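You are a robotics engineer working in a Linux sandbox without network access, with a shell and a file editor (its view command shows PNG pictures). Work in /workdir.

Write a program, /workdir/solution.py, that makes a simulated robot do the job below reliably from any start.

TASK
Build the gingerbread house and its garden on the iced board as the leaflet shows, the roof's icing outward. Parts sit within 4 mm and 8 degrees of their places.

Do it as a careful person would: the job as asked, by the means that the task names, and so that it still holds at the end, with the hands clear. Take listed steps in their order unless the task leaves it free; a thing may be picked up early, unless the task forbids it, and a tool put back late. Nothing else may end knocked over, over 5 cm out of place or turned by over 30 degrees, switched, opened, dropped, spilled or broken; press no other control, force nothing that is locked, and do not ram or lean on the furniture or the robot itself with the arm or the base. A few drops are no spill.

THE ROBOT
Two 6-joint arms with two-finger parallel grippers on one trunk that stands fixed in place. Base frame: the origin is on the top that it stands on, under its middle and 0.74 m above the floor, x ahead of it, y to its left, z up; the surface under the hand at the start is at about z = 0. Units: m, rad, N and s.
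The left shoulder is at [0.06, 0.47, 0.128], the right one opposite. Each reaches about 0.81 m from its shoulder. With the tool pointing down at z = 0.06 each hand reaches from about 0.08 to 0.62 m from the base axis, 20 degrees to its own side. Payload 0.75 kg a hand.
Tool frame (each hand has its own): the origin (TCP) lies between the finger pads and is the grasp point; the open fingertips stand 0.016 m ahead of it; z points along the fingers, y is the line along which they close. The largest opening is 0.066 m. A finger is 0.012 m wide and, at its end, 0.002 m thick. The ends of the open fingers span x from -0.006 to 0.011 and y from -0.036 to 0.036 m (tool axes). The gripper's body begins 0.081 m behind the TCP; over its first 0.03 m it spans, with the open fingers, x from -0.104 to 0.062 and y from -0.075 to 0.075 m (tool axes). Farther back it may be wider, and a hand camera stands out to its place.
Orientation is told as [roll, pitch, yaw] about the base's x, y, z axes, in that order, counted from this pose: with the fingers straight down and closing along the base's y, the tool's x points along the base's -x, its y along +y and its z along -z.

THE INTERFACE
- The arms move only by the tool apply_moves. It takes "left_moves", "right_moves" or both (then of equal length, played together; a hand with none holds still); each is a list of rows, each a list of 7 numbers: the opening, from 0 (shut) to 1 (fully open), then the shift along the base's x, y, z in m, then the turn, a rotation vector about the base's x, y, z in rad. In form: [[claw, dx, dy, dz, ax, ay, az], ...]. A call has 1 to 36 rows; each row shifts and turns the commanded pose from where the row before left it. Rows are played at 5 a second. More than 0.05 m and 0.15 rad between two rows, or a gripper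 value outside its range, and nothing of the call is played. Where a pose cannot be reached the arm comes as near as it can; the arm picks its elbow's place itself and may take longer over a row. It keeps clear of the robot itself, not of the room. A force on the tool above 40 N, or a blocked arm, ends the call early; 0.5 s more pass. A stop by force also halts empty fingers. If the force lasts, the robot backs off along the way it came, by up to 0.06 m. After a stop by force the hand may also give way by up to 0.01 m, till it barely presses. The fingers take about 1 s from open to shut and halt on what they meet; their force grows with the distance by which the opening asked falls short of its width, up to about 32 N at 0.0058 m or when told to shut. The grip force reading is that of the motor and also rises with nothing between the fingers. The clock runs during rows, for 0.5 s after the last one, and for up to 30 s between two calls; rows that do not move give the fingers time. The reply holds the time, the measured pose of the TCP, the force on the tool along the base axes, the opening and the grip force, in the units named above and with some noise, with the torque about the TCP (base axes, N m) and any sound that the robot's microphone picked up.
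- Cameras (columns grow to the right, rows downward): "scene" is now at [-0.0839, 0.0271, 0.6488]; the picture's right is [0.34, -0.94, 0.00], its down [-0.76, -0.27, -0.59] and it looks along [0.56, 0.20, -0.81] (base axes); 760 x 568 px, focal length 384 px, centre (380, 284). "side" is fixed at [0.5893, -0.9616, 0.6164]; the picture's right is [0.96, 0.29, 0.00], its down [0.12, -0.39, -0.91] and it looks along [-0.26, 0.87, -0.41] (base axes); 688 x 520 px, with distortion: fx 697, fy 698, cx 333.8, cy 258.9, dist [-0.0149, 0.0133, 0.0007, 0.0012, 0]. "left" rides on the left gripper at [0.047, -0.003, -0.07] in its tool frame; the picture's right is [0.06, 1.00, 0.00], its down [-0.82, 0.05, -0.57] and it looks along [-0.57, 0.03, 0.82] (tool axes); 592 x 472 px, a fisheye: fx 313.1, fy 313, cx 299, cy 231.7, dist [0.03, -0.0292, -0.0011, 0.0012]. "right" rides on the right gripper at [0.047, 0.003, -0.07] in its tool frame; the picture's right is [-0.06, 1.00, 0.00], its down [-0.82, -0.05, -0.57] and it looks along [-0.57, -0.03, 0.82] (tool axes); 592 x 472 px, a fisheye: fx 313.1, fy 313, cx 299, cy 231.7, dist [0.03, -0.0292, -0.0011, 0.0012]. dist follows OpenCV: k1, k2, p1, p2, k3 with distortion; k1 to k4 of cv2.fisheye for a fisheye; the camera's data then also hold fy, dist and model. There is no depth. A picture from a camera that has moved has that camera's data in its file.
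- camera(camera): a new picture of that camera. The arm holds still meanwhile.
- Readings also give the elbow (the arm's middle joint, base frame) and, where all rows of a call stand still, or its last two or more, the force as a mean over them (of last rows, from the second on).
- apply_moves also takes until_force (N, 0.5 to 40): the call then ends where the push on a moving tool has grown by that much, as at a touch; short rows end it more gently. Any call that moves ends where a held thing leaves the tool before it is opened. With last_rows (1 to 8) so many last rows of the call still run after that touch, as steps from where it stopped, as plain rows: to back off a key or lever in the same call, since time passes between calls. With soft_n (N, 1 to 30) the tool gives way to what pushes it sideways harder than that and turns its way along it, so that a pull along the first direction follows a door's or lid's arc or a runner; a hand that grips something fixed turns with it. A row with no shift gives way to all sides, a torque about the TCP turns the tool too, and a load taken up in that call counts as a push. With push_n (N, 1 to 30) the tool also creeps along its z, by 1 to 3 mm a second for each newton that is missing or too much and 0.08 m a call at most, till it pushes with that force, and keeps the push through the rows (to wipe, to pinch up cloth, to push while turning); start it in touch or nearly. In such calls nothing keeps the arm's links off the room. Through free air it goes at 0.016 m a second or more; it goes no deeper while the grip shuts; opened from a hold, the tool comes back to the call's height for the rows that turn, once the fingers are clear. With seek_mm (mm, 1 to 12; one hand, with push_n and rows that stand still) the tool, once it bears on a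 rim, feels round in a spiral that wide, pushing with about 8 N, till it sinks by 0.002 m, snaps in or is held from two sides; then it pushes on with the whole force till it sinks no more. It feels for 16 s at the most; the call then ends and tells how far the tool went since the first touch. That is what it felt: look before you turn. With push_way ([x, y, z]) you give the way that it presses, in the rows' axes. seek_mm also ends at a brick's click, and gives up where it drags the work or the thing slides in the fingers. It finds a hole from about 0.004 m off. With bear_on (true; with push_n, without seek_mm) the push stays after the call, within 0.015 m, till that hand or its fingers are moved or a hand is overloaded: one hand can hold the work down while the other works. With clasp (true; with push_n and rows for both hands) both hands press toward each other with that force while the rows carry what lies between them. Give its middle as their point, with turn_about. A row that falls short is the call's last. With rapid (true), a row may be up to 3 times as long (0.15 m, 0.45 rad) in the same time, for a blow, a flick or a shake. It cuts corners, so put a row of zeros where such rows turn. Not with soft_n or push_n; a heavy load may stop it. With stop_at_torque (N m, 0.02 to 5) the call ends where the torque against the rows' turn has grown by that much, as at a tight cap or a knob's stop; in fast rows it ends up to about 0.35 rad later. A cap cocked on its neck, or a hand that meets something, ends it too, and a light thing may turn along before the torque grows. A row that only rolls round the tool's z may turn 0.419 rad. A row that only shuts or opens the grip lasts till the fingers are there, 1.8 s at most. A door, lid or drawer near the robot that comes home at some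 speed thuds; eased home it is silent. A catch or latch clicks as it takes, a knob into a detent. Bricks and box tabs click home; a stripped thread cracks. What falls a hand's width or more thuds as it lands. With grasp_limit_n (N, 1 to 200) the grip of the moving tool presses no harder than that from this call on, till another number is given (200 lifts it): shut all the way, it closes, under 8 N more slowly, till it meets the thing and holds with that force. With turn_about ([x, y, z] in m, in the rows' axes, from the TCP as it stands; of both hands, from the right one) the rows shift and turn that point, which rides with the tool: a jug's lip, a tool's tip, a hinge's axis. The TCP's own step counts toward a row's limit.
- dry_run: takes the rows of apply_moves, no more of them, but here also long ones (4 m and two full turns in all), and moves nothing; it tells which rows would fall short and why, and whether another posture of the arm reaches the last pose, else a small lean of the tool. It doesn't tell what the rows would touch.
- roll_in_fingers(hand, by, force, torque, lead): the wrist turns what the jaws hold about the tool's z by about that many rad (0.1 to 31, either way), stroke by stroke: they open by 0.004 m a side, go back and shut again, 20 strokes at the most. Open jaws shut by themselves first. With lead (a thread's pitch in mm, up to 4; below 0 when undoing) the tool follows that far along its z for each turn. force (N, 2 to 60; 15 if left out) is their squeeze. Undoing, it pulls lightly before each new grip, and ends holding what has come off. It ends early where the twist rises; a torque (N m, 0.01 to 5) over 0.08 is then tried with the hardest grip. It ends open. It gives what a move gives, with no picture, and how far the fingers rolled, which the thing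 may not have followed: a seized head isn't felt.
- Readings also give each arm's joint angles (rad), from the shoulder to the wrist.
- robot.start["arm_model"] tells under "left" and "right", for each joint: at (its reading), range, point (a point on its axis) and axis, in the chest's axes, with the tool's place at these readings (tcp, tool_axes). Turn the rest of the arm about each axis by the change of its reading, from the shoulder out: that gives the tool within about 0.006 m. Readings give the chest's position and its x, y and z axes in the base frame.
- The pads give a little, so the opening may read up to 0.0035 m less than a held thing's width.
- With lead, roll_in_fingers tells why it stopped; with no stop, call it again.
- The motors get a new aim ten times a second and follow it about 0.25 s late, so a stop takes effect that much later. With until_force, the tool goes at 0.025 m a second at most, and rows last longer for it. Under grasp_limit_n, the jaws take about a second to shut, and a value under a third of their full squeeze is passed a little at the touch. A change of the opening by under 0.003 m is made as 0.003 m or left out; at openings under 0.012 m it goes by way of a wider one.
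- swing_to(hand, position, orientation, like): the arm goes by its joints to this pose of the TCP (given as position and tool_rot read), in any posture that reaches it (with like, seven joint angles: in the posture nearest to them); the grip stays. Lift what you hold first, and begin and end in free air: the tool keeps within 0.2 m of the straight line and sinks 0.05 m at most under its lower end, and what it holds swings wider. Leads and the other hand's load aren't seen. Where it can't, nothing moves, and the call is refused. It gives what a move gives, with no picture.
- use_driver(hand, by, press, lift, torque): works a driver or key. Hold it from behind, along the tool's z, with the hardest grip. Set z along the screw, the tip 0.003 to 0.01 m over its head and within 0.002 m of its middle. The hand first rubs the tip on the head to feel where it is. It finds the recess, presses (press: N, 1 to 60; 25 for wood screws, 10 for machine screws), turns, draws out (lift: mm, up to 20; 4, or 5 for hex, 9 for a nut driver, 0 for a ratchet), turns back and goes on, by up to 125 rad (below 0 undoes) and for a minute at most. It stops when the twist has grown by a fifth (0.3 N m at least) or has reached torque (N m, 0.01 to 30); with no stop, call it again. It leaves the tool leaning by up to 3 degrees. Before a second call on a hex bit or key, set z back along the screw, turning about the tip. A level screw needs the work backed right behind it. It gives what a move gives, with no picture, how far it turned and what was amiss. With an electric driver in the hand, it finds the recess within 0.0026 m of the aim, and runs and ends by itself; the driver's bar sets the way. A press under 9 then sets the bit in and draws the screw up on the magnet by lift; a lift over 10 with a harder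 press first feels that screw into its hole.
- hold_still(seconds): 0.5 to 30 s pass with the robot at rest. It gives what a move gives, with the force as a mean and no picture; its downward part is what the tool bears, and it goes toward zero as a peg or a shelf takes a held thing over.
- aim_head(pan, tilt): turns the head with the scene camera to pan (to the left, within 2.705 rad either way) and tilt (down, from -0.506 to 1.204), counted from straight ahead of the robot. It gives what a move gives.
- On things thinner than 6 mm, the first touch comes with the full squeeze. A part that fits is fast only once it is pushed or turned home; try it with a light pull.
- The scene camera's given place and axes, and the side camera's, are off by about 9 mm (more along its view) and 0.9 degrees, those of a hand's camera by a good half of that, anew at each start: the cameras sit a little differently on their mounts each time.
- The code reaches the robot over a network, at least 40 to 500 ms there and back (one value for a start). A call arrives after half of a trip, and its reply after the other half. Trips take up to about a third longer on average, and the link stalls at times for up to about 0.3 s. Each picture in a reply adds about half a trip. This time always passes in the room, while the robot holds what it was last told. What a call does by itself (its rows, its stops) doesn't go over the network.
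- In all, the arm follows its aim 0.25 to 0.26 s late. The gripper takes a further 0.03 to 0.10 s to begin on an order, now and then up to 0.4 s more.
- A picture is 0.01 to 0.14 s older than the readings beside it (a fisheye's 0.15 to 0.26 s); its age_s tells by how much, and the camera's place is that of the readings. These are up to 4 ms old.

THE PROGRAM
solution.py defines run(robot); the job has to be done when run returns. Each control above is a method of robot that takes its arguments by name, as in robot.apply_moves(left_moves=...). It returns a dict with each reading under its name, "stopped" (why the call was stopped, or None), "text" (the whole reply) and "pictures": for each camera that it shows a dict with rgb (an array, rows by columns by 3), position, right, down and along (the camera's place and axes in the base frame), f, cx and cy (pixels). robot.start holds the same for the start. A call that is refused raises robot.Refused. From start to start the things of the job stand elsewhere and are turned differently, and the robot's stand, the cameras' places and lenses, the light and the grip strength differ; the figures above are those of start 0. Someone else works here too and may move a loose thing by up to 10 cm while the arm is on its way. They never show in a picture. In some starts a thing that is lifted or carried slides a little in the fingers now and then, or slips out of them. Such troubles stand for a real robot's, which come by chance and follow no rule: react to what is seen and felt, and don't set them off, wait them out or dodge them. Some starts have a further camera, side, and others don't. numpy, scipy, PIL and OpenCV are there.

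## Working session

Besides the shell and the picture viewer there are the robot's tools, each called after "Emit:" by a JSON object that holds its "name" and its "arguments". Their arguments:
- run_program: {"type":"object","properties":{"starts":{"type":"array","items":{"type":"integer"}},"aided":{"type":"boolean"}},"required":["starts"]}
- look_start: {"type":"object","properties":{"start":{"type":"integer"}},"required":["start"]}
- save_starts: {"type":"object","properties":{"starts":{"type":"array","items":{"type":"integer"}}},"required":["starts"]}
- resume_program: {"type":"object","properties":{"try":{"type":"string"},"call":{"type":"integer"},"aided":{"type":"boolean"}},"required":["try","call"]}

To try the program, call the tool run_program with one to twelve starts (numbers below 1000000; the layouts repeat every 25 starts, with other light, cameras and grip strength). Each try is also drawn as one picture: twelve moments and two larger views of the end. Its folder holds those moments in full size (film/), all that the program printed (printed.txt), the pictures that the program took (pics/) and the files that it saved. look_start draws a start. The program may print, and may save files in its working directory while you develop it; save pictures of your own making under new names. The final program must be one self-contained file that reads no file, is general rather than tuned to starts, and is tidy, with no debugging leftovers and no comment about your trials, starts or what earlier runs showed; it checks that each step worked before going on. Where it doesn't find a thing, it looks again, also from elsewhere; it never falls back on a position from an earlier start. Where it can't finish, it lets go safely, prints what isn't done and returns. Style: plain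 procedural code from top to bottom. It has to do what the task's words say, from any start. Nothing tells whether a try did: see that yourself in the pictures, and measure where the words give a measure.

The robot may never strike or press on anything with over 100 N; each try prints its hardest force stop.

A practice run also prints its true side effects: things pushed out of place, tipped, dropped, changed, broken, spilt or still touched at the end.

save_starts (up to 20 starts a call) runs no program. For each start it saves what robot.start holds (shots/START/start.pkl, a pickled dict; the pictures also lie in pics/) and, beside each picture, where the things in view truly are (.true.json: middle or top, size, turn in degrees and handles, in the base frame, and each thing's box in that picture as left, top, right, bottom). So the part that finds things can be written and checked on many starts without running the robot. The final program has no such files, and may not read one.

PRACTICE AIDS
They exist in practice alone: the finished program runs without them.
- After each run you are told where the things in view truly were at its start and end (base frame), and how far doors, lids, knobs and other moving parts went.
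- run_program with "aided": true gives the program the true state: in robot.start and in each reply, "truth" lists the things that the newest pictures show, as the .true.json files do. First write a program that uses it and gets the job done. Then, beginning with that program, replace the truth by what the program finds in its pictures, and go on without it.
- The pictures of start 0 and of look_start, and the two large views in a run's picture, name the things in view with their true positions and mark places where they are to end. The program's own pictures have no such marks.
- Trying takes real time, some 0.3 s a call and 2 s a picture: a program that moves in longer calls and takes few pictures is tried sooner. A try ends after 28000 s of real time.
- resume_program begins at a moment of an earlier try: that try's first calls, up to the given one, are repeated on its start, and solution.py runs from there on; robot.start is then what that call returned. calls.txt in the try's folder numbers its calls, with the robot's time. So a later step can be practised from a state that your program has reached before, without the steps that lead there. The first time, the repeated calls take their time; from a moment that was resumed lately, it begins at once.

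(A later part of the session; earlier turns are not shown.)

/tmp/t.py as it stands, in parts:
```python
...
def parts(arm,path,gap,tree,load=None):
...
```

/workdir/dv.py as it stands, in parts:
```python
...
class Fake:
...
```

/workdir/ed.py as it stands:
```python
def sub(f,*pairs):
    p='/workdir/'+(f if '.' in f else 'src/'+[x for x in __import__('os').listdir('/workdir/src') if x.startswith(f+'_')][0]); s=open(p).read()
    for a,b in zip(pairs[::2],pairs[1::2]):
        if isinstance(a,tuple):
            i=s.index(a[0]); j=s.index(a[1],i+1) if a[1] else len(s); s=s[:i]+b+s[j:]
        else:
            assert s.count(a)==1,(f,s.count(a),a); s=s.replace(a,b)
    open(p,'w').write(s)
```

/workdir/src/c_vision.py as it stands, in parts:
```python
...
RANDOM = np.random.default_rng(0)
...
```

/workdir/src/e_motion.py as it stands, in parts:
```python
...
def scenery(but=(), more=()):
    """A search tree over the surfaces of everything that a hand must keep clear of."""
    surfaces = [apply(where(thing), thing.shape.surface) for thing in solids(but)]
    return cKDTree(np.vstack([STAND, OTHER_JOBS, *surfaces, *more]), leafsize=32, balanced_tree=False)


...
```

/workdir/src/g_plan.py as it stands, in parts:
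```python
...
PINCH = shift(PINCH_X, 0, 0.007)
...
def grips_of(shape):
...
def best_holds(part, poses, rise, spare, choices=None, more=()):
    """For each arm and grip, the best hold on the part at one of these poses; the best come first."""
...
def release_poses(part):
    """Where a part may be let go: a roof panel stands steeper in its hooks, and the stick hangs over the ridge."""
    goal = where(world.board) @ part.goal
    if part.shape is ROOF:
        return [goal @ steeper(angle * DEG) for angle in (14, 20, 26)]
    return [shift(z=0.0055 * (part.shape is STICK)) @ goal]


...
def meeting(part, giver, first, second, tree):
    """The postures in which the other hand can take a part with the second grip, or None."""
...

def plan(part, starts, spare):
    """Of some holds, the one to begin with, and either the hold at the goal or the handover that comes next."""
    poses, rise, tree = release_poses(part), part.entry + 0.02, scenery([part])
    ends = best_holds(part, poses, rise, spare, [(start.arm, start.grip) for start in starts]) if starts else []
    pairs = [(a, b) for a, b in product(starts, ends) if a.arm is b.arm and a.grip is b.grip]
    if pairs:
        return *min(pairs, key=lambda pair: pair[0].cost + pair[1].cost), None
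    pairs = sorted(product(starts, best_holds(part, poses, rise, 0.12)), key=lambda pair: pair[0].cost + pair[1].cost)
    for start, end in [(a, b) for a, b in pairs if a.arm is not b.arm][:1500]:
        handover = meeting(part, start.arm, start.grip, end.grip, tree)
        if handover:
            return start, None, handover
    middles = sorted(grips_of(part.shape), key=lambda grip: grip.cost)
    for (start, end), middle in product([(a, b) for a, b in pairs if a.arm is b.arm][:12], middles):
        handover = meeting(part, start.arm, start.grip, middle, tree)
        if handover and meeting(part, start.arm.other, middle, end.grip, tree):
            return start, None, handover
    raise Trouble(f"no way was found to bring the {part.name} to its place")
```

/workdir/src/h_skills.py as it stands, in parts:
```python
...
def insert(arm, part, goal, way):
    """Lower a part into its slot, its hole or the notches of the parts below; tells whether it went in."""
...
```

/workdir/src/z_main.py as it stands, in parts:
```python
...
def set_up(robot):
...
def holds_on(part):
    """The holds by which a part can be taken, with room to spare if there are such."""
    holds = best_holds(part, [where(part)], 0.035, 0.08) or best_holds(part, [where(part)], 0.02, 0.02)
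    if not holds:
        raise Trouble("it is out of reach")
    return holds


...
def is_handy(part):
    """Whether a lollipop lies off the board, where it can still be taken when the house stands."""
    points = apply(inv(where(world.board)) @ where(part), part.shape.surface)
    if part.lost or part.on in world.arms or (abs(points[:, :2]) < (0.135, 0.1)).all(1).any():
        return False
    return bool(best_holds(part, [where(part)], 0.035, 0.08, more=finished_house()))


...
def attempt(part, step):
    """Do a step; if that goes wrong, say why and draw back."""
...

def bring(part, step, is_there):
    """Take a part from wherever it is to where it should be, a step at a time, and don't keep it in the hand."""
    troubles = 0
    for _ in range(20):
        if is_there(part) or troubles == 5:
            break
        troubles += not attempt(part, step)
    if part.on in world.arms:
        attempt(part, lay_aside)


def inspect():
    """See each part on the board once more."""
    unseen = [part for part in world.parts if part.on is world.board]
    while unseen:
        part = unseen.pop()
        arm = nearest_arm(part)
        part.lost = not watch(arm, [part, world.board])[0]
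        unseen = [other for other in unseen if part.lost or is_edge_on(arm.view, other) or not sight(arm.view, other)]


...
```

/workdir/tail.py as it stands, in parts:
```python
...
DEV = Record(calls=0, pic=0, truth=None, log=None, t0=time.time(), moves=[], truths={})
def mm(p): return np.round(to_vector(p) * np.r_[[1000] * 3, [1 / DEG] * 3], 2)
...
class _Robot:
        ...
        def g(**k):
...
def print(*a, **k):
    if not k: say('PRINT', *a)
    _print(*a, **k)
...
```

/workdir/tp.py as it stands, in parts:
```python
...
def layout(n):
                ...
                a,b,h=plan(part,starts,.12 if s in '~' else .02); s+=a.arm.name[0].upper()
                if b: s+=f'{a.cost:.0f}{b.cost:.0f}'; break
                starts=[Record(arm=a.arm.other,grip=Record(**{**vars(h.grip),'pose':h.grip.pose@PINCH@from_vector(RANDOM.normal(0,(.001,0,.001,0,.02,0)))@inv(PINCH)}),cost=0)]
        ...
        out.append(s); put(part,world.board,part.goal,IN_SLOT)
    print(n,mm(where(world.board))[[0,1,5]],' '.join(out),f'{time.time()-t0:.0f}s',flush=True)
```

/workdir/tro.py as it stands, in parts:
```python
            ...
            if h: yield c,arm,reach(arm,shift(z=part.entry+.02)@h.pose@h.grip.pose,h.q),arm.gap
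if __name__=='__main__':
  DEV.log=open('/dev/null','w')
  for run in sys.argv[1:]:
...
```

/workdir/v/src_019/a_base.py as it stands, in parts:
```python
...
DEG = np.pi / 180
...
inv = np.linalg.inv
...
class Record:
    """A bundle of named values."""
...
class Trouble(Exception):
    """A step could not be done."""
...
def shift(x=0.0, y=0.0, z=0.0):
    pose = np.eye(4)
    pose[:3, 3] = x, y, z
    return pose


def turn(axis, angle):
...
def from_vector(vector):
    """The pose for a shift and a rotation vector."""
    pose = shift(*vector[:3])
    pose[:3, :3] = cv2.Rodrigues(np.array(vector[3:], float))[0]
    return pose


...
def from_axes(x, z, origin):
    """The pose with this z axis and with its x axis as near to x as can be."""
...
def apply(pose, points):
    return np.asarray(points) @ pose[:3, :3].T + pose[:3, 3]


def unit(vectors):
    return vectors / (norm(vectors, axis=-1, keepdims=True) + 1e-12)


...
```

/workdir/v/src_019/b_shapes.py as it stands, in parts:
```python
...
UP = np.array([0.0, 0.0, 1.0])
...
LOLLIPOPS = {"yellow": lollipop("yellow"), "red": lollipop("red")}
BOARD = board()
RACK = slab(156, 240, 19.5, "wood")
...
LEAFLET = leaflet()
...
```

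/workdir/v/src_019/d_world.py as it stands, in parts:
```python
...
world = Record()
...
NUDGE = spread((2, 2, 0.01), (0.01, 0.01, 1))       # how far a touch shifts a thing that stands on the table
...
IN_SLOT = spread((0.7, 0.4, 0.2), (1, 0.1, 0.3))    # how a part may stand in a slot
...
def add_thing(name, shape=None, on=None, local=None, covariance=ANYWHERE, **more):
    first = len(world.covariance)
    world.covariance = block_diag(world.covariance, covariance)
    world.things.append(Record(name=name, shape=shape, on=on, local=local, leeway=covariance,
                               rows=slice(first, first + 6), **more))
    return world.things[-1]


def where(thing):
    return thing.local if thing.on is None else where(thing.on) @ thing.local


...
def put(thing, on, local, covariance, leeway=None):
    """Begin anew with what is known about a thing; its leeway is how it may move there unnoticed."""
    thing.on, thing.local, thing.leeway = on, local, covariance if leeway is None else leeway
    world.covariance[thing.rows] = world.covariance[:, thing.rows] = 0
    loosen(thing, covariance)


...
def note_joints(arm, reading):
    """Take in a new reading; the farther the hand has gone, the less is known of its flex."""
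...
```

```bash
cd /workdir && ./lg 022_start115 478 590 150 | grep -v "sight.*tray" | head -120
```

```text
[479] travel right [267.7 -128 84.1] err [0.2 -0.1 -0.8 0.1 0.2 0.5] cpu 0.1
[480] sight 480r fence ok 56/0.78s8 [0 -0.5 0.5 0 -0.1 0.1] eye-2,0,16
[481] glide r err [0.5 -0.2 -2.8 0.1 -0.3 -0.2] F [6.4, 14.1, -1.2]
[482] glide r err [-0.6 0.2 0.2 0.1 -0.3 0 ] F [2.2, 1.9, 3.7]
[483] glide r err [0 -0.2 0.7 -0.3 0.1 -0.1] F [6.3, 11.6, -2.7]
[484] sight 484r fence ok 58/0.83s8 [0 0.6 0.1 0.6 0 0.1] eye0,0,12
[485] closed 0.004 30.8
[486] === CK 486 set_down fence right q [1.1 0.6 1.5 0.4 0.7 2.5] t 1779
[489] travel right [253 63 75.2] err [1.9 -2.3 -3.1 0.3 0.3 -0.2] cpu 0.2
[490] travel left [197.3 119.8 152.2] err [-1.5 0.6 0.9 -0.4 -0.2 -0.2] cpu 0.0
[491] sight 491l board ok 271/0.98s3 [-1.9 0.1 -0.5 0.1 0.2 0.1] 
[491] sight 491l fence ok 52/0.95s1 [0.3 -0.5 0.1 -0.1 -0.6 0.1] eye7,12,14
[492] travel left [318.2 115.5 190.5] err [-0.4 0.9 1.4 0.1 -0.3 0 ] cpu 0.4
[493] sight 493l board ok 180/0.87s1 [-0.4 -0.5 0.1 0 0.1 0 ] 
[493] sight 493l fence ok 53/0.98s6 [0 0 -0.1 0.3 0.3 -0.3] eye2,-8,23
[494] glide r err [2.2 -1.6 -2.1 -0.3 0 -0.2] F [-3.1, -11.2, -0.1]
[495] glide r err [1.1 0.9 1.1 0.2 0 0 ] F [3.2, 14.4, -3.0]
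[496] sight 496r board ok 76/0.84s2 [0.4 0.4 0.3 0 -0.1 0 ] 
[496] sight 496r fence ok 36/0.73s4 [0 -0.1 0.1 0.1 0 0 ] eye0,0,12
[497] glide r err [-1.1 0.9 -0.6 -0.1 0.1 0.1] F [1.3, -0.5, 3.4]
[498] sight 498l board ok 146/0.83s1 [-0.1 -0.1 0 0 0 0 ] 
[498] sight 498l fence ok 52/0.85s4 [-0.1 -0.1 -0.2 0.1 0.3 -0.1] eye0,-11,23
[499] glide r err [0 -1.5 -0.5 -0.1 0 0 ] F [-3.8, -9.3, 1.0]
[500] glide r err [-1.6 -1.2 0.3 0.1 0.4 -0.6] F [2.9, 7.2, -5.2]
[501] glide r err [0 1 0 0.4 0 0.2] F [-1.4, -1.9, 3.1]
[502] glide r* err [1.2 -1 1.9 -0.5 -0.2 0.2] F [1.0, 2.7, 5.8]
[503] glide r* err [1.1 -2.5 2.2 -0.3 -0.5 -0.1] F [5.4, 13.4, -1.5]
[504] glide r* err [0.2 -0.2 3.3 -0.4 -0.3 0.3] F [-6.2, -17.7, 4.8]
[505] glide r* err [1.3 -0.1 4.8 -0.8 -0.4 0.3] F [4.2, 9.1, 1.5]
[506] glide r* err [2.2 -0.5 6.6 -0.3 -0.3 0.1] F [-1.0, -4.5, 12.5]
[507] sight 507l board ok 136/0.88s3 [-0.3 0.2 0.1 0.1 0 0 ] 
[507] sight 507l fence ok 32/0.97s1 [-0.4 -0.2 -0.5 0 0.5 0 ] eye2,-8,25
[508] glide r* err [2 -1.2 11.2 -0.4 -1.1 -0.2] F [-2.6, -6.4, 16.5]
[508] INSERT fence False [2 -1.2 5 -0.4 -1.1 -0.2]
[509] glide r err [2.1 -0.9 1.7 -0.7 -0.7 0.3] F [0.8, 3.0, -6.9]
[510] travel left [211.5 128.9 131.1] err [-1.4 1.4 0.5 -0.1 0.4 -0.7] cpu 0.3
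[511] sight 511l board ok 176/0.92s4 [-1.9 1.3 0.2 0.2 0.2 0 ] 
[511] sight 511l fence ok 62/0.98s3 [-0.5 -0.6 0.1 -0.3 -0.4 -0.1] eye11,9,11
[513] travel left [314.5 117.3 186.8] err [-0.8 3.3 1.4 0.1 -0.1 0.5] cpu 0.1
[514] sight 514l board ok 160/0.85s1 [-0.7 -0.3 0.1 0 0.1 -0.1] 
[514] sight 514l fence ok 50/0.96s10 [0.9 0.7 0.5 0.6 -0.1 -0.2] eye3,-8,22
[515] glide r err [0 0.3 -0.1 0.2 0.1 -0.3] F [-3.5, -12.7, -0.7]
[516] sight 516r board ok 77/0.85s1 [0 0.2 -0.2 -0.1 0 0 ] 
[516] sight 516r fence ok 38/0.72s12 [-0.1 0.5 0.3 0.5 0 0.4] eye0,0,12
[517] glide r err [-1 0.4 -1.1 0.2 0.1 0.1] F [0.4, 1.0, 2.7]
[518] sight 518l board ok 147/0.84s1 [0 0 0.1 0 0 0 ] 
[518] sight 518l fence ok 54/0.89s11 [-0.5 -0.5 -0.7 0 0.3 -0.1] eye0,-10,23
[519] glide r err [0 -1.2 -0.5 -0.4 -0.1 0.3] F [5.8, 13.1, -2.4]
[520] glide r err [0.8 0.1 2.5 0 0.1 0.1] F [1.7, 5.7, -4.6]
[521] glide r err [0.7 -0.1 1.3 -0.1 -0.1 -0.2] F [4.3, 13.4, -2.3]
[522] glide r* err [1.3 -0.2 1.6 -0.1 -0.3 -0.1] F [-0.1, 1.3, 6.3]
[523] glide r* err [0.6 -4.4 2.1 -0.5 -0.3 -0.4] F [5.2, 13.1, -1.0]
[524] glide r* err [0 -3 4.1 -0.3 -0.5 -0.5] F [-4.5, -11.7, 4.9]
[525] glide r* err [0.6 -1.9 5.7 -0.4 -0.3 -0.3] F [6.0, 11.3, 0.5]
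[526] glide r* err [3.3 -2.3 7.8 -0.5 -0.7 -0.5] F [1.3, 4.2, 13.3]
[527] sight 527l board ok 138/0.88s1 [-0.2 0 0.1 0 0 0 ] 
[527] sight 527l fence ok 49/1.00s1 [-0.1 0 -0.4 0.2 0.4 -0.1] eye2,-7,25
[527] INSERT fence False [3.2 -2.3 7.4 -0.3 -0.3 -0.6]
[528] glide r err [-1.7 -0.5 -1.1 -0.2 0.3 0 ] F [1.1, 3.2, -6.4]
[529] travel left [204.5 133 178.4] err [1.4 0 -1.2 -0.1 0.2 -0.5] cpu 0.1
[530] sight 530l board ok 256/0.97s2 [-1.9 1.1 0.2 0.2 0.2 0.1] 
[530] sight 530l fence ok 58/0.95s7 [0 -0.7 0.2 -0.6 0.3 0 ] eye11,10,18
[532] travel left [312.9 119 185.6] err [-2 0.6 2.5 -0.1 0.2 -0.5] cpu 0.1
[533] sight 533l board ok 142/0.83s1 [-0.5 -0.2 0.2 0 0.1 0 ] 
[533] sight 533l fence ok 42/0.82s3 [0.1 0.2 0.3 0.3 -0.1 -0.1] eye2,-7,23
[534] glide r err [-0.1 -0.2 -0.2 -0.1 -0.3 -0.2] F [-3.6, -11.6, -0.5]
[535] sight 535r board ok 80/0.87s2 [-0.1 0.6 0.3 0.1 0 0 ] 
[535] sight 535r fence ok 29/0.63s3 [-0.4 -0.1 0 0.1 -0.1 0.1] eye0,0,12
[536] glide r err [-2 1 -3 0.2 0.7 0.1] F [-2.1, -7.2, 1.5]
[537] sight 537l board ok 155/0.84s1 [-0.1 0.1 0 0 0 0 ] 
[537] sight 537l fence ok 52/0.85s3 [-0.1 -0.1 -0.2 0.1 0 0.1] eye0,-11,23
[538] glide r err [0.3 0.3 -0.6 -0.1 0.1 0.1] F [3.2, 6.2, -4.5]
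[539] glide r err [0.6 1.5 0.3 0.2 -0.1 0.2] F [0.0, 2.3, -7.0]
[540] glide r err [1 -2.3 2.6 0 -0.6 -0.3] F [4.1, 14.0, -2.3]
[541] glide r* err [1.4 -1.8 2.1 -0.3 -0.1 -0.4] F [0.9, -1.4, 2.7]
[542] glide r* err [1.9 -2.3 2.8 -0.7 -0.3 0.2] F [2.8, 7.3, -5.3]
[543] glide r* err [-0.4 -1.6 4.4 -0.3 -0.4 -0.3] F [-5.3, -12.9, 2.5]
[544] glide r* err [2.7 -1.3 6.2 -0.1 -0.6 -0.3] F [5.6, 12.5, -2.2]
[545] glide r* err [5 -0.2 7.9 -0.3 -1 0 ] F [4.2, 11.8, 0.5]
[546] sight 546l board ok 136/0.88s1 [0 -0.3 0.1 0 0 0 ] 
[546] sight 546l fence ok 45/0.98s1 [0 -0.4 -0.8 -0.1 0.4 0 ] eye2,-7,24
[546] INSERT fence False [5 -0.6 7 -0.4 -0.6 0 ]
[547] glide r err [0.9 -2.6 1.4 -0.3 -0.1 -0.2] F [1.4, 3.4, -6.5]
[549] travel left [211.7 121.8 121.2] err [-1.6 -0.8 -0.8 -0.1 0.2 -0.2] cpu 0.2
[550] sight 550l board ok 166/0.95s3 [-1.4 1.2 0.3 0.2 0.2 0 ] 
[550] sight 550l fence ok 57/0.95s5 [-0.3 -0.8 0.2 -0.5 -0.5 -0.1] eye11,8,10
[551] travel left [186.8 102.9 168.4] err [-3.4 1.4 -0.3 0.2 -0.6 -0.1] cpu 0.0
[552] sight 552l board ok 203/0.99s1 [-0.6 0.2 0 0.1 0.1 0 ] 
[552] sight 552l fence ok 51/0.96s2 [0.4 -0.1 0.1 -0.1 -0.1 0.1] eye7,13,17
[553] glide r err [0.4 -1.1 1.6 0 0 -0.1] F [-4.4, -10.8, -0.3]
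[554] glide r err [1 -1 2.2 -0.1 -0.1 -0.3] F [4.8, 11.0, -2.2]
[555] sight 555r board ok 86/0.86s2 [-0.1 0.8 0.4 0.1 0 -0.1] 
[555] sight 555r fence NO 26/0.57s-1 eye0,0,12
[556] glide r err [-0.9 0.7 -1 0 -0.1 -0.2] F [0.7, 1.0, 3.9]
[557] sight 557l board ok 188/0.98s1 [-0.1 -0.1 -0.1 0 0 0 ] 
[557] sight 557l fence ok 59/1.00s6 [0.1 -0.3 -0.1 -0.3 0 0.1] eye5,10,21
[558] glide r err [0.7 0.2 0.4 0.1 0.2 0.1] F [-4.7, -11.7, -1.6]
[559] glide r err [0.5 -0.8 1.9 0 -0.1 -0.2] F [5.6, 14.9, -1.8]
[560] glide r err [-0.8 2.4 -1.9 0.4 0 -0.1] F [-0.2, 1.5, 4.1]
[561] glide r* err [1.1 -0.1 2.5 0.1 -0.2 -0.1] F [-4.5, -10.6, 2.3]
[562] glide r* err [0.7 -2.5 2.9 0.1 -0.3 0.3] F [5.6, 14.0, -2.8]
[563] glide r* err [-0.3 -1.2 4.6 -0.5 -0.4 0.2] F [-5.9, -11.4, 3.8]
[564] glide r* err [1.5 -3.8 6.7 -0.5 -0.7 0.4] F [3.3, 8.4, -2.3]
[565] glide r* err [3.6 -5.8 8.2 -0.6 -1.1 0.1] F [2.2, 2.3, 12.0]
[566] sight 566l board ok 182/0.99s0 [0.1 0.1 0.1 0 0 0 ] 
[566] sight 566l fence ok 57/1.00s4 [-0.5 -0.5 0.4 -0.5 0.6 -0.1] eye7,13,19
[566] INSERT fence False [3.1 -6.2 8.6 -1.1 -0.5 0 ]
[567] glide r err [1.9 3.2 -0.4 -0.2 0 0.8] F [0.7, 2.5, -6.5]
[568] travel left [206.3 112.9 105.4] err [1.7 -2.1 -0.2 0.2 0.6 -0.2] cpu 0.0
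[569] sight 569l board ok 158/0.87s2 [-1.3 0 -0.2 0 0.2 0 ] 
[569] sight 569l fence ok 49/0.91s2 [-0.5 -0.5 -1.2 -0.2 0.3 -0.1] eye10,10,8
[570] travel left [177.9 115.1 191.2] err [-1.1 -0.8 0 0.6 -0.7 -0.1] cpu 0.0
[571] sight 571l board ok 223/0.99s3 [-0.9 -0.1 -0.1 0.1 0.1 0 ] 
[571] sight 571l fence ok 59/0.97s3 [0.4 -0.1 0.2 -0.2 0.2 0.1] eye3,14,21
[572] glide r err [-1.3 -0.1 0.1 0.3 0 0 ] F [-4.4, -10.9, -1.3]
[573] glide r err [-0.4 -0.1 0 0 0 -0.1] F [-3.3, -8.7, 0.8]
[574] sight 574r board ok 78/0.87s2 [0.1 0.6 0.1 0.1 -0.1 0 ] 
[574] sight 574r fence NO 29/0.56s-1 eye0,0,12
[575] glide r err [1.8 0 -0.5 -0.2 0 -0.1] F [-0.1, -2.4, 3.5]
[576] sight 576l board ok 188/0.99s4 [-0.2 -0.2 -0.2 0 0 0 ] 
```

```bash
cd /workdir && grep -l "slipped" runs/*/log.txt; grep -h "slipped\|REPLY" runs/01[5-9]*/log.txt runs/02*/log.txt | cut -c1-200 | head -30; cat tt.py
```

```text
runs/015_start17/log.txt
runs/016_start28/log.txt
runs/016_start30/log.txt
runs/016_start31/log.txt
runs/016_start32/log.txt
runs/016_start36/log.txt
[311] REPLY stopped in row 3 (left hand): the force on the tool passed its limit at 40 N (the readings are from after the stop); the commanded pose is now the measured one []
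[388] PRINT pointed tree half: it slipped out of the fingers
[1042] PRINT red lollipop: it slipped out of the fingers
[1182] PRINT red lollipop: it slipped out of the fingers
[856] REPLY None ['heard: thud']
[1324] PRINT red lollipop: it slipped out of the fingers
[1120] PRINT red lollipop: it slipped out of the fingers
[274] REPLY stopped in row 4 (right hand): the force on the tool passed its limit at 41 N (the readings are from after the stop); the commanded pose is now the measured one []
[681] REPLY None ['heard: thud']
[1046] PRINT red lollipop: it slipped out of the fingers
[412] REPLY None ["right hand out of reach, approached as far as the arm can: row 32 (row 32: the arm would meet the robot's body; short by 0.024 m and 0.07 rad)"]
[414] REPLY None ["right hand out of reach, approached as far as the arm can: row 1 (row 1: the arm would meet the robot's body; short by 0.017 m and 0.035 rad)"]
[416] REPLY None ["right hand out of reach, approached as far as the arm can: row 1 (row 1: the arm would meet the robot's body; short by 0.019 m and 0.035 rad)"]
[418] REPLY None ["right hand out of reach, approached as far as the arm can: row 1 (row 1: the arm would meet the robot's body; short by 0.019 m and 0.035 rad)"]
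[420] REPLY None ["right hand out of reach, approached as far as the arm can: row 1 (row 1: the arm would meet the robot's body; short by 0.008 m and 0.017 rad)"]
[441] REPLY None ["right hand out of reach, approached as far as the arm can: row 1 (row 1: the arm would meet the robot's body; short by 0.023 m and 0.052 rad)"]
[443] REPLY None ["right hand out of reach, approached as far as the arm can: row 1 (row 1: the arm would meet the robot's body; short by 0.015 m and 0.035 rad)"]
[445] REPLY None ["right hand out of reach, approached as far as the arm can: row 1 (row 1: the arm would meet the robot's body; short by 0.016 m and 0.035 rad)"]
[447] REPLY None ["right hand out of reach, approached as far as the arm can: row 1 (row 1: the arm would meet the robot's body; short by 0.018 m and 0.052 rad)"]
[449] REPLY None ["right hand out of reach, approached as far as the arm can: row 1 (row 1: the arm would meet the robot's body; short by 0.018 m and 0.035 rad)"]
[456] REPLY None ["right hand out of reach, approached as far as the arm can: row 1 (row 1: the arm would meet the robot's body; short by 0.016 m and 0.035 rad)"]
[457] REPLY None ["right hand out of reach, approached as far as the arm can: row 1 (row 1: the arm would meet the robot's body; short by 0.015 m and 0.035 rad)"]
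[458] REPLY None ["right hand out of reach, approached as far as the arm can: row 1 (row 1: the arm would meet the robot's body; short by 0.016 m and 0.035 rad)"]
[459] REPLY None ["right hand out of reach, approached as far as the arm can: row 1 (row 1: the arm would meet the robot's body; short by 0.018 m and 0.035 rad)"]
[460] REPLY None ["right hand out of reach, approached as far as the arm can: row 1 (row 1: the arm would meet the robot's body; short by 0.015 m and 0.035 rad)"]
[461] REPLY None ["right hand out of reach, approached as far as the arm can: row 1 (row 1: the arm would meet the robot's body; short by 0.015 m and 0.035 rad)"]
[462] REPLY None ["right hand out of reach, approached as far as the arm can: row 1 (row 1: the arm would meet the robot's body; short by 0.015 m and 0.035 rad)"]
[463] REPLY None ["right hand out of reach, approached as far as the arm can: row 1 (row 1: the arm would meet the robot's body; short by 0.007 m and 0.017 rad)"]
[464] REPLY None ["right hand out of reach, approached as far as the arm can: row 1 (row 1: the arm would meet the robot's body; short by 0.018 m and 0.035 rad)"]
[465] REPLY None ["right hand out of reach, approached as far as the arm can: row 1 (row 1: the arm would meet the robot's body; short by 0.018 m and 0.035 rad)"]
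# tt.py run name from to : true poses of things with that name over calls (changes only)
import pickle,sys,glob,numpy as np
T=pickle.load(open(glob.glob(f'/workdir/runs/{sys.argv[1]}*')[0]+'/truths.pkl','rb')); last=[]
for c in sorted(T):
    if int(sys.argv[3])<=c<=int(sys.argv[4]):
        for t in T[c]:
            if sys.argv[2] in t['name']:
                k=np.r_[np.array(t['centre'])*1000,t['yaw'],t['tilt']]
                if not any(abs(k-l).max()<=float((sys.argv+[1.5])[5]) for l in last): print(c,t['name'][-12:],k.astype(int)); last.append(k)
```

```bash
cd /workdir && cat > /tmp/e.py <<'E'
import sys; sys.path.insert(0,'/workdir')
from ed import sub
sub('z',('def bring','def inspect'),'''def bring(part, step, is_there):
    """Take a part from wherever it is to where it should be, a step at a time, and don't keep it in the hand.

    A lollipop that gives trouble again and again is laid down and taken anew."""
    troubles = 0
    for _ in range(30):
        if is_there(part) or troubles == 10:
            break
        if not attempt(part, step):
            troubles += 1
            if troubles % 3 == 0 and part.on in world.arms and part.shape in LOLLIPOPS.values():
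                attempt(part, lay_aside)
    if part.on in world.arms:
        attempt(part, lay_aside)


''')
E
python3 /tmp/e.py; python3 - <<'E' | grep -v PRINT
import sys; sys.path.insert(0,'/workdir')
from tp import *
for n in range(25):
    layout(n); print(n,*[np.int32(mm(where(t))[[0,1,5]]) for t in (world.board,world.rack,world.tray)],*[np.int32(np.r_[apply(where(p),(0,0,.034))*1000]) for p in world.parts[-2:]])
E
```

```text
0 [227 148  93] [344 444 -83] [ 340 -125  -91] [381  70   8] [ 493 -141    8]
1 [327 157 -88] [ 336  442 -101] [ 232 -129  -87] [452  43   8] [ 186 -248    8]
2 [289 166 -89] [355 429 -84] [ 319 -117  -90] [ 149 -108    8] [429 -25   8]
3 [333 166 -89] [364 446 -97] [ 342 -145  -86] [179 162   8] [400   2   8]
4 [261 147 -19] [295 429 -78] [ 312 -129  -95] [465 206   8] [465 121   8]
5 [303 161 -86] [336 460 -93] [ 307 -159  -68] [ 457 -187    8] [436  41   8]
6 [ 241  242 -179] [360 503 -81] [276 -99 -78] [482 278   8] [154  52   8]
7 [271 187 169] [296 458 -83] [ 319 -136  -70] [425 126   8] [146   4   8]
8 [345 188 -92] [ 325  475 -112] [311 -74 -90] [ 486 -119    8] [138 -26   8]
9 [330 137 -90] [ 325  411 -114] [ 330 -105  -90] [184  56   8] [ 386 -199   19]
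10 [302 170  12] [ 298  419 -100] [ 263 -146  -85] [493 -77   8] [ 516 -214    8]
11 [300 208   5] [294 499 -75] [241 -88 -84] [ 455 -196    8] [ 402 -173    8]
12 [255 132  -7] [ 343  398 -111] [ 326 -144  -65] [406 116   8] [476  48   8]
13 [173 163  93] [301 421 -91] [ 264 -141  -80] [397  16   8] [324  70   8]
14 [313 172 -88] [ 360  445 -103] [ 352 -127  -94] [464 214   8] [ 162 -113    8]
15 [338 135 -89] [320 400 -95] [ 320 -124  -93] [169 -24   8] [ 393 -250    8]
16 [292 243 -86] [365 535 -84] [272 -38 -72] [454 122   8] [ 467 -109    8]
17 [292 142 -88] [ 345  454 -106] [ 250 -119  -83] [309 256  24] [406  -9   8]
18 [253 166 -23] [312 442 -95] [ 261 -115 -103] [85 13  8] [481 -99   8]
19 [359 143 -88] [ 307  446 -101] [ 314 -146 -101] [ 148 -140    8] [ 444 -203    8]
20 [249 161 170] [310 429 -87] [ 295 -131  -78] [464  87   8] [266  28   8]
21 [283 221 -90] [313 462 -92] [318 -75 -86] [159 -70   8] [456 163   8]
22 [342 205  86] [297 456 -83] [306 -67 -90] [191  65   8] [ 341 -169    8]
23 [193 172  90] [ 347  448 -112] [295 -78 -86] [ 194 -218    8] [437 196   8]
24 [266 199 -87] [305 470 -73] [ 288  -79 -102] [433  94   8] [126  31   8]
```

```bash
cd /workdir && cat > tp2.py <<'E'
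from dv import *
import time
def layout(n):
    R=np.random.default_rng(n); U=R.uniform
    while True:
        set_up(Fake(0)); world.floor=0
        yaw=[-90+U(-4,4),90+U(-4,4),U(-25,25),180+U(-25,25)][n%4]
        put(world.board,None,shift(U(.17,.36) if n%4<2 else U(.22,.33),U(.13,.24))@turn('z',yaw*DEG),NUDGE)
        y=where(world.board)[1,3]
        put(world.rack,None,shift(U(.29,.37),y+U(.25,.31))@turn('z',U(-114,-73)*DEG),NUDGE)
        put(world.tray,None,shift(U(.23,.35),y-U(.26,.33))@turn('z',U(-103,-65)*DEG),NUDGE)
        b=cKDTree(apply(where(world.board),BOARD.surface))
        if min(b.query(apply(where(t),t.shape.surface))[0].min() for t in (world.rack,world.tray))>.012: break
    ry=apply(where(world.rack),RACK.surface)[:,1].max(); world.side_wall=[w for w in (.592,.644,.692,.746,.8) if w>ry+.06][0]
    add_thing('leaflet',LEAFLET,None,shift(.53,y)@turn('z',-np.pi/2)); add_thing('leaflet',LEAFLET,None,shift(.55,-.36)@turn('z',-np.pi/2))
    for p in world.parts[-2:]:
        while True:
            a=U(0,7); way=unit(np.r_[np.cos(a),np.sin(a),.09]); pose=from_axes(UP,way,np.array([U(.1,.5),U(-.25,.28),.009])-.034*way)
            pts=apply(pose,p.shape.surface)
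            if scenery([p]).query(pts)[0].min()>.012: break
        put(p,None,pose,NUDGE); p.lost=False
    for a in world.arms: note_joints(a,a.home)
def chain(part):
    s=''; starts=holds_on(part)
    while True:
        a,b,h=plan(part,starts,.1 if s=='' else .02); s+=a.arm.name[0].upper()
        if b: return s+f'{a.cost:.0f}{b.cost:.0f}'
        starts=[Record(arm=a.arm.other,grip=Record(**{**vars(h.grip),'pose':h.grip.pose@PINCH@from_vector(RANDOM.normal(0,(.001,0,.001,0,.02,0)))@inv(PINCH)}),cost=0)]
        if len(s)>4: return s+'loop'
if __name__=='__main__':
  DEV.log=open('/dev/null','w')
  for n in map(int,sys.argv[1:]):
    layout(n); out=[]; t0=time.time()
    for part in world.parts[-2:]:
        if not is_handy(part):
            out.append('aside:'+str(len(best_holds(part,[where(part)],.02,.02))))
    for part in world.parts:
        try: s=chain(part)
        except Trouble as e: s='X%d:%s'%(world.parts.index(part),str(e)[:9].replace(' ','_'))
        out.append(s); put(part,world.board,part.goal,IN_SLOT)
    print(n,np.int32(mm(where(world.board))[[0,1,5]]),world.side_wall,' '.join(out),f'{time.time()-t0:.0f}s',flush=True)
E
(OMP_NUM_THREADS=1 timeout 575 python3 tp2.py $(seq 100 113) > v/tp1.txt 2>&1 &  OMP_NUM_THREADS=1 timeout 575 python3 tp2.py $(seq 114 127) > v/tp2.txt 2>&1; wait); cat v/tp1.txt v/tp2.txt
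```

```text
100 [354 195 -87] 0.692 L00 L00 L00 L00 L00 L00 L21 L11 R11 L11 L12 L01 R11 L21 L31 27s
101 [225 231  88] 0.692 L00 L00 L00 L00 L00 L00 L21 R11 L11 L01 L02 L01 L11 LRL00 R22 32s
102 [295 181  16] 0.644 L00 L00 L00 L00 L00 L00 L11 L11 L11 L01 L11 L01 L11 RL00 R22 28s
103 [ 314  141 -161] 0.592 L00 L00 L00 L00 L00 L00 L22 L11 R11 L01 R01 L11 L11 R22 RL00 28s
104 [241 212 -87] 0.644 L00 L00 L00 L00 L00 L00 L11 L11 R11 L01 L11 L01 L11 R21 RL00 31s
105 [245 152  93] 0.592 L00 L00 L00 L00 L00 L00 L22 R10 L22 R01 L12 R11 L11 L21 R21 28s
106 [326 145 -18] 0.592 L00 L00 L00 L00 L00 L00 L21 L11 LRL01 L11 R12 L11 LRL03 RL01 LR01 45s
107 [ 274  138 -168] 0.644 L00 L00 L00 L00 L00 L00 L21 L11 R11 L12 R01 L11 L21 L22 L21 45s
108 [215 138 -87] 0.592 L00 L00 L00 L00 L00 L00 L31 L11 R10 L11 R01 LRL01 R11 LR00 RL01 63s
109 [283 151  92] 0.592 L21 L00 L00 L00 L00 L00 L32 R11 X8:no_way_wa R01 RL02 R11 L22 L42 LR01 57s
110 [246 226  10] 0.746 L00 L00 L00 L00 L00 L00 L11 L11 L11 L01 L11 L01 L11 L21 R21 48s
111 [ 304  142 -172] 0.644 L00 L00 L00 L00 L00 L00 L21 L11 L21 L01 R01 L01 L11 R32 RL00 52s
112 [184 184 -93] 0.644 L00 L00 L00 L00 L00 L00 L21 L11 R10 L01 L11 X11:no_way_wa RL01 L22 RL01 58s
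114 [286 200  -3] 0.692 L00 L00 L00 L00 L00 L00 L11 L11 L10 L01 L11 L01 L11 R21 LR01 29s
115 [ 220  142 -163] 0.592 L00 L00 L00 L00 L00 L00 L21 L11 LRLRL01 L11 R01 L01 LRL01 RL00 RL00 39s
116 [266 195 -92] 0.644 L10 L00 L00 L00 L00 L00 L11 L11 R11 L01 L12 L01 L11 RL00 L21 32s
117 [267 163  87] 0.644 aside:61 L00 L00 L00 L00 L00 L00 L21 R10 X8:no_way_wa R01 L22 L11 L11 LRL00 X14:it_is_out 49s
118 [278 134 -11] 0.592 L00 L00 L00 L00 L00 L00 L22 L11 LRL01 L01 R12 R01 RL01 L22 LR01 40s
119 [303 132 162] 0.592 L00 L00 L00 L00 L00 L00 R21 LRL01 LRL01 L11 R11 L12 L11 RL00 L42 43s
120 [279 191 -87] 0.644 L00 L00 L00 L00 L00 L00 L11 L11 R11 L01 L11 L01 R11 R22 RL00 54s
121 [282 217  88] 0.692 L00 L00 L00 L00 L00 L00 L21 L11 L11 L01 L01 L01 L11 RL00 LR01 52s
122 [310 185  -6] 0.644 L00 L00 L00 L00 L00 L00 L21 L11 L11 L01 L12 L01 L11 RL00 LR01 82s
123 [239 219 164] 0.644 L00 L00 L00 L00 L00 L00 L21 L10 L21 L01 L12 L01 L11 L22 LRL00 62s
124 [294 233 -87] 0.692 L10 L00 L00 L00 L00 L00 L11 L11 L10 L01 L11 L01 L11 LR01 L32 65s
```

```bash
cd /workdir && cat > /tmp/t.py <<'E'
import sys; sys.path.insert(0,'/workdir')
from tp2 import *
DEV.log=open('/dev/null','w')
for n,k in ((109,8),(112,11),(117,8)):
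    layout(n)
    for p in world.parts[:k]: put(p,world.board,p.goal,IN_SLOT)
    part=world.parts[k]
    print(n,mm(where(world.board)@part.goal)[[0,1,5]],mm(where(world.rack))[[0,1,5]])
    for spare in (.12,.08,.05,.02,0.0):
        hs=best_holds(part,release_poses(part),part.entry+.02,spare)
        print('  ',spare,len(hs),[(h.arm.name[0],round(h.cost,1),np.round(h.q,2).tolist()) for h in hs[:2]])
E
python3 /tmp/t.py; cat tq.py
```

```text
109 [258.8 257.3  92.7] [302.1 431.6 -91.8]
   0.12 64 [('l', np.float64(0.5), [-0.69, -0.12, 2.39, -0.3, 0.72, 1.04]), ('l', np.float64(0.5), [-0.69, -0.12, 2.39, -0.3, 0.72, 1.04])]
   0.08 66 [('l', np.float64(0.5), [-0.69, -0.12, 2.39, -0.3, 0.72, 1.04]), ('l', np.float64(0.5), [-0.69, -0.12, 2.39, -0.3, 0.72, 1.04])]
   0.05 70 [('l', np.float64(0.5), [-0.69, -0.12, 2.39, -0.3, 0.72, 1.04]), ('l', np.float64(0.5), [-0.69, -0.12, 2.39, -0.3, 0.72, 1.04])]
   0.02 74 [('l', np.float64(0.5), [-0.69, -0.12, 2.39, -0.3, 0.72, 1.04]), ('l', np.float64(0.5), [-0.69, -0.12, 2.39, -0.3, 0.72, 1.04])]
   0.0 74 [('l', np.float64(0.5), [-0.69, -0.12, 2.39, -0.3, 0.72, 1.04]), ('l', np.float64(0.5), [-0.69, -0.12, 2.39, -0.3, 0.72, 1.04])]
112 [112.8 246.5 -93.1] [ 356.2  450.3 -101.2]
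   0.12 0 []
   0.08 4 [('l', np.float64(1.8), [-1.33, -0.28, 2.43, -0.0, 1.0, -2.85]), ('l', np.float64(1.8), [-1.33, -0.28, 2.43, 0.0, 1.0, -2.85])]
   0.05 6 [('l', np.float64(1.8), [-1.33, -0.28, 2.43, -0.0, 1.0, -2.85]), ('l', np.float64(1.8), [-1.33, -0.28, 2.43, 0.0, 1.0, -2.85])]
   0.02 8 [('l', np.float64(1.8), [-1.33, -0.28, 2.43, -0.0, 1.0, -2.85]), ('l', np.float64(1.8), [-1.33, -0.28, 2.43, 0.0, 1.0, -2.85])]
   0.0 8 [('l', np.float64(1.8), [-1.33, -0.28, 2.43, -0.0, 1.0, -2.85]), ('l', np.float64(1.8), [-1.33, -0.28, 2.43, 0.0, 1.0, -2.85])]
117 [252.7 271.1  87.3] [ 345.8  436.8 -106.6]
   0.12 66 [('l', np.float64(0.5), [-0.65, -0.15, 2.42, -0.32, 0.75, 1.19]), ('l', np.float64(0.5), [-0.65, -0.15, 2.42, -0.32, 0.75, 1.19])]
   0.08 68 [('l', np.float64(0.5), [-0.65, -0.15, 2.42, -0.32, 0.75, 1.19]), ('l', np.float64(0.5), [-0.65, -0.15, 2.42, -0.32, 0.75, 1.19])]
   0.05 72 [('l', np.float64(0.5), [-0.65, -0.15, 2.42, -0.32, 0.75, 1.19]), ('l', np.float64(0.5), [-0.65, -0.15, 2.42, -0.32, 0.75, 1.19])]
   0.02 74 [('l', np.float64(0.5), [-0.65, -0.15, 2.42, -0.32, 0.75, 1.19]), ('l', np.float64(0.5), [-0.65, -0.15, 2.42, -0.32, 0.75, 1.19])]
   0.0 74 [('l', np.float64(0.5), [-0.65, -0.15, 2.42, -0.32, 0.75, 1.19]), ('l', np.float64(0.5), [-0.65, -0.15, 2.42, -0.32, 0.75, 1.19])]
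# tq.py run ck part : why holds at the goal fail
from dv import *
from collections import Counter
def why(arm,grip,pose,rise,tree):
    tool=pose@grip.pose; out=[]
    for t in (tool,tool@grip.back,shift(z=rise)@tool):
        q=inverse(arm.name,t@inv(arm.local))
        if q is None: out.append((-9,9,0)); continue
        sp=np.minimum(q-arm.offsets-JOINT_LOW,JOINT_HIGH-q+arm.offsets); r=room(arm,[q],grip.gap,tree)[0]
        out.append((sp.min(),sp.argmin(),r/MM))
    return out
if __name__=='__main__':
    n,c,k=sys.argv[1:4]; restore(f'{rd(n)}/ck/{c}.pkl'); part=world.parts[int(k)]; tree=scenery([part])
    say('offsets',[np.round(a.offsets/DEG,1) for a in world.arms])
    R=[]
    for arm,g,like in product(world.arms,grips_of(part.shape),likenesses(part.shape)[:2]):
        pose=release_poses(part)[0]@like
        if (pose@g.pose)[2,2]>0.2: continue
        w=why(arm,g,pose,part.entry+.02,tree)
        R.append((min(min(x[0] for x in w)/.12,min(x[2] for x in w)/2.4),arm.name,mm(g.pose@PINCH)[[0,2]],np.round((pose@g.pose)[:3,2],2),' | '.join(f'j{b}:{a:.2f} r{r:.1f}' for a,b,r in w)))
    for r in sorted(R,key=lambda r:-r[0])[:10]: say(round(r[0],2),*r[1:])
    for sp in (.12,.08,.05,.02): say(sp,len(best_holds(part,release_poses(part),part.entry+.02,sp)))
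    S=holds_on(part); say('starts',Counter(h.arm.name for h in S))
```

```bash
cd /workdir && cat > /tmp/t.py <<'E'
import sys; sys.path.insert(0,'/workdir')
from tp2 import *
from collections import Counter
DEV.log=open('/dev/null','w')
def gi(g): p=g.pose@PINCH; return tuple(np.int32(np.round([p[0,3]*1000,p[2,3]*1000,np.arctan2(-p[0,2],-p[2,2])/DEG])).tolist())
for n,k in ((109,8),(117,8)):
    layout(n)
    for p in world.parts[:k]: put(p,world.board,p.goal,IN_SLOT)
    part=world.parts[k]; S=holds_on(part); E=best_holds(part,release_poses(part),part.entry+.02,.12)
    print(n,mm(where(part))[[0,1,5]],len(grips_of(part.shape)),Counter(h.arm.name for h in S),Counter(h.arm.name for h in E))
    print(' S',sorted({(h.arm.name[0],)+gi(h.grip) for h in S})); print(' E',sorted({gi(h.grip) for h in E}))
print(sorted({gi(g) for g in grips_of(part.shape)},key=lambda x:x[2]))
E
python3 /tmp/t.py
```

```text
109 [ 354.9 -219.2  -83.2] 178 Counter({'right': 50}) Counter({'left': 64})
 S [('r', -14, 29, -30), ('r', -14, 35, -15), ('r', -12, 38, 0), ('r', -12, 42, 30), ('r', -11, 35, -30), ('r', -10, 35, 15), ('r', -8, 34, -15), ('r', -7, 29, 45), ('r', -6, 32, 0), ('r', -5, 31, 15), ('r', -4, 33, 30), ('r', -1, 32, -15), ('r', 0, 28, -30), ('r', 0, 28, 30), ('r', 0, 32, 0), ('r', 1, 32, 15), ('r', 4, 33, -30), ('r', 5, 31, -15), ('r', 6, 32, 0), ('r', 7, 29, -45), ('r', 8, 34, 15), ('r', 10, 35, -15), ('r', 11, 35, 30), ('r', 12, 38, 0), ('r', 12, 42, -30), ('r', 14, 29, 30), ('r', 14, 35, 15)]
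 E [(-14, 25, -45), (-14, 29, -30), (-14, 35, -15), (-12, 28, 60), (-12, 38, 0), (-12, 42, 30), (-11, 31, -45), (-11, 35, -30), (-11, 35, 60), (-10, 35, 15), (-8, 34, -15), (-7, 29, 45), (-7, 35, -45), (-6, 32, 0), (-5, 31, 15), (-4, 33, 30), (-1, 32, -15), (0, 28, -30), (0, 28, 30), (1, 32, 15), (4, 33, -30), (5, 31, -15), (6, 32, 0), (7, 29, -45), (7, 35, 45), (8, 34, 15), (10, 35, -15), (11, 31, 45), (11, 35, -60), (11, 35, 30), (12, 28, -60), (12, 38, 0), (12, 42, -30), (14, 25, 45), (14, 29, 30), (14, 35, 15)]
117 [ 296.2 -199.1  -91. ] 178 Counter({'right': 50}) Counter({'left': 66})
 S [('r', -14, 29, -30), ('r', -14, 35, -15), ('r', -12, 38, 0), ('r', -12, 42, 30), ('r', -11, 35, -30), ('r', -10, 35, 15), ('r', -8, 34, -15), ('r', -7, 29, 45), ('r', -6, 32, 0), ('r', -5, 31, 15), ('r', -4, 33, 30), ('r', -1, 32, -15), ('r', 0, 28, -30), ('r', 0, 28, 30), ('r', 0, 32, 0), ('r', 1, 32, 15), ('r', 4, 33, -30), ('r', 5, 31, -15), ('r', 6, 32, 0), ('r', 7, 29, -45), ('r', 8, 34, 15), ('r', 10, 35, -15), ('r', 11, 35, 30), ('r', 12, 38, 0), ('r', 12, 42, -30), ('r', 14, 29, 30), ('r', 14, 35, 15)]
 E [(-14, 25, -45), (-14, 29, -30), (-14, 35, -15), (-12, 28, 60), (-12, 38, 0), (-12, 42, 30), (-11, 31, -45), (-11, 35, -30), (-11, 35, 60), (-10, 35, 15), (-8, 34, -15), (-7, 29, 45), (-7, 35, -45), (-6, 32, 0), (-5, 31, -60), (-5, 31, 15), (-4, 33, 30), (-1, 32, -15), (0, 28, -30), (0, 28, 30), (1, 32, 15), (4, 33, -30), (5, 31, -15), (5, 31, 60), (6, 32, 0), (7, 29, -45), (7, 35, 45), (8, 34, 15), (10, 35, -15), (11, 31, 45), (11, 35, -60), (11, 35, 30), (12, 28, -60), (12, 38, 0), (12, 42, -30), (14, 25, 45), (14, 29, 30), (14, 35, 15)]
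[(-12, 28, -120), (-6, 11, -120), (-9, 16, -120), (-14, 33, -120), (-2, 7, -120), (-12, 21, -120), (6, 36, -105), (-10, 19, -105), (-11, 13, -105), (-12, 25, -105), (-5, 9, -105), (-4, 34, -90), (-12, 16, -90), (-8, 28, -90), (-10, 22, -90), (-10, 11, -90), (-11, 19, -75), (-6, 29, -75), (-8, 12, -75), (-11, 25, -75), (-12, 15, -60), (-5, 31, -60), (-11, 21, -60), (12, 28, -60), (11, 35, -60), (-13, 29, -60), (-14, 25, -45), (7, 29, -45), (-11, 31, -45), (-7, 35, -45), (-12, 16, -45), (4, 33, -30), (12, 42, -30), (0, 28, -30), (-14, 29, -30), (-13, 16, -30), (-11, 35, -30), (-8, 34, -15), (10, 35, -15), (-14, 35, -15), (5, 31, -15), (-1, 32, -15), (12, 38, 0), (6, 32, 0), (-12, 38, 0), (-6, 32, 0), (0, 32, 0), (8, 34, 15), (-5, 31, 15), (14, 35, 15), (1, 32, 15), (-10, 35, 15), (14, 29, 30), (-12, 42, 30), (11, 35, 30), (13, 16, 30), (-4, 33, 30), (0, 28, 30), (11, 31, 45), (-7, 29, 45), (7, 35, 45), (14, 25, 45), (12, 16, 45), (5, 31, 60), (12, 15, 60), (-11, 35, 60), (-12, 28, 60), (11, 21, 60), (13, 29, 60), (11, 19, 75), (11, 25, 75), (8, 12, 75), (6, 29, 75), (4, 34, 90), (12, 16, 90), (10, 22, 90), (10, 11, 90), (8, 28, 90), (12, 25, 105), (5, 9, 105), (11, 13, 105), (10, 19, 105), (-6, 36, 105), (2, 7, 120), (12, 28, 120), (9, 16, 120), (14, 33, 120), (12, 21, 120), (6, 11, 120)]
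```

```bash
cd /workdir && cat > /tmp/e.py <<'E'
import sys; sys.path.insert(0,'/workdir')
from ed import sub
sub('g',('def plan(',None),'''def relay(part, giver, grip, ends, count, tree):
    """The first of so many handovers by which a part gets from a grip to a hold at its goal, or None."""
    grips = [end.grip for end in ends if (end.arm is giver) == (count == 2)]
    if grips and count > 1:
        grips = sorted(grips_of(part.shape), key=lambda each: each.cost)
    for second in grips:
        handover = meeting(part, giver, grip, second, tree)
        if handover and (count == 1 or relay(part, giver.other, second, ends, count - 1, tree)):
            return handover
    return None


def plan(part, starts, spare):
    """Of some holds, the one to begin with, and either the hold at the goal or the handover that comes next."""
    poses, rise, tree = release_poses(part), part.entry + 0.02, scenery([part])
    for share in (1, 0.4):
        ends = best_holds(part, poses, rise, share * spare, [(start.arm, start.grip) for start in starts])
        pairs = [(a, b) for a, b in product(starts, ends) if a.arm is b.arm and a.grip is b.grip]
        if pairs:
            return *min(pairs, key=lambda pair: pair[0].cost + pair[1].cost), None
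        ends = best_holds(part, poses, rise, share * 0.12)
        pairs = [(a, b) for a, b in product(starts, ends) if a.arm is not b.arm]
        choices = [(a, [b], 1) for a, b in sorted(pairs, key=lambda pair: pair[0].cost + pair[1].cost)[:1500]]
        for start, goals, count in choices + [(a, ends, count) for count in (2, 3) for a in starts[:6]]:
            handover = relay(part, start.arm, start.grip, goals, count, tree)
            if handover:
                return start, None, handover
    raise Trouble("no way was found to bring it to its place")
''')
E
python3 /tmp/e.py; sed -i 's/if len(s)>4: return/if len(s)>5: return/' tp2.py; (OMP_NUM_THREADS=1 timeout 575 python3 tp2.py 109 112 117 115 $(seq 130 137) > v/tp1.txt 2>&1 &  OMP_NUM_THREADS=1 timeout 575 python3 tp2.py $(seq 140 151) > v/tp2.txt 2>&1; wait); cat v/tp1.txt v/tp2.txt
```

```text
109 [283 151  92] 0.592 L21 L00 L00 L00 L00 L00 L32 R11 RLRL02 R01 RL01 R11 L22 L42 LR01 68s
112 [184 184 -93] 0.644 L00 L00 L00 L00 L00 L00 L21 L11 R10 L01 L11 L13 RL01 L22 RL01 40s
117 [267 163  87] 0.644 aside:61 L00 L00 L00 L00 L00 L00 L21 R10 RLRL02 R01 L22 L11 L11 LRL00 X14:it_is_out 88s
115 [ 220  142 -163] 0.592 L00 L00 L00 L00 L00 L00 L21 L11 RLRL01 L11 R01 L01 RLRL01 RL01 RL00 82s
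130 [302 180  -9] 0.644 L11 L00 L00 L00 L00 L00 L21 L11 L12 L01 L11 L01 L11 RL00 RL00 40s
131 [229 238 162] 0.692 L00 L00 L00 L00 L00 L00 L21 L11 L21 L11 L12 L11 L22 L22 RL00 49s
132 [328 197 -92] 0.692 L00 L00 L00 L00 L00 L00 L22 L11 R11 L01 L12 L11 R11 LR00 L21 52s
133 [283 156  90] 0.644 L00 L00 L00 L00 L00 L00 L22 R10 L21 R01 L22 R11 L11 RL00 L22 48s
134 [253 217   2] 0.692 L00 L00 L00 L00 L00 L00 L11 L11 L11 L01 L11 L01 L11 L21 RL00 56s
140 [285 191 -88] 0.644 L00 L00 L00 L00 L00 L00 L21 L11 R11 L01 L12 L01 R11 R22 L22 58s
141 [272 196  93] 0.644 L00 L00 L00 L00 L00 L00 L21 R10 L21 L11 L12 L01 L11 RL00 R21 47s
142 [304 229   7] 0.692 L00 L00 L00 L00 L00 L00 L21 L11 L11 L01 L01 L01 L11 R22 LR01 45s
143 [ 297  227 -172] 0.644 L00 L00 L00 L00 L00 L00 L11 L11 L11 L01 L01 L01 L11 L21 RL00 57s
144 [226 137 -87] 0.592 L00 L00 L00 L00 L00 L00 L21 L11 R11 L01 R01 L01 R11 R22 L22 44s
145 [337 204  88] 0.692 L00 L00 L00 L00 L00 L00 L21 L10 L11 L01 L11 L01 L11 L21 L22 56s
146 [319 147  -3] 0.644 L11 L00 L00 L00 L00 L00 L22 L11 RLRL01 L11 RL01 L11 RL02 R42 LR01 58s
147 [ 305  161 -177] 0.644 L21 L00 L00 L00 L00 L00 L21 L10 L21 L11 R11 L01 L11 RL00 RL00 40s
148 [243 233 -88] 0.644 L00 L00 L00 L00 L00 L00 L21 L11 R11 L01 L01 L01 R11 RL00 RL00 49s
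149 [256 151  88] 0.644 aside:43 L00 L00 L00 L00 L00 L00 L21 R10 RLRL03 R01 L22 L11 L11 L21 X14:it_is_out 68s
```

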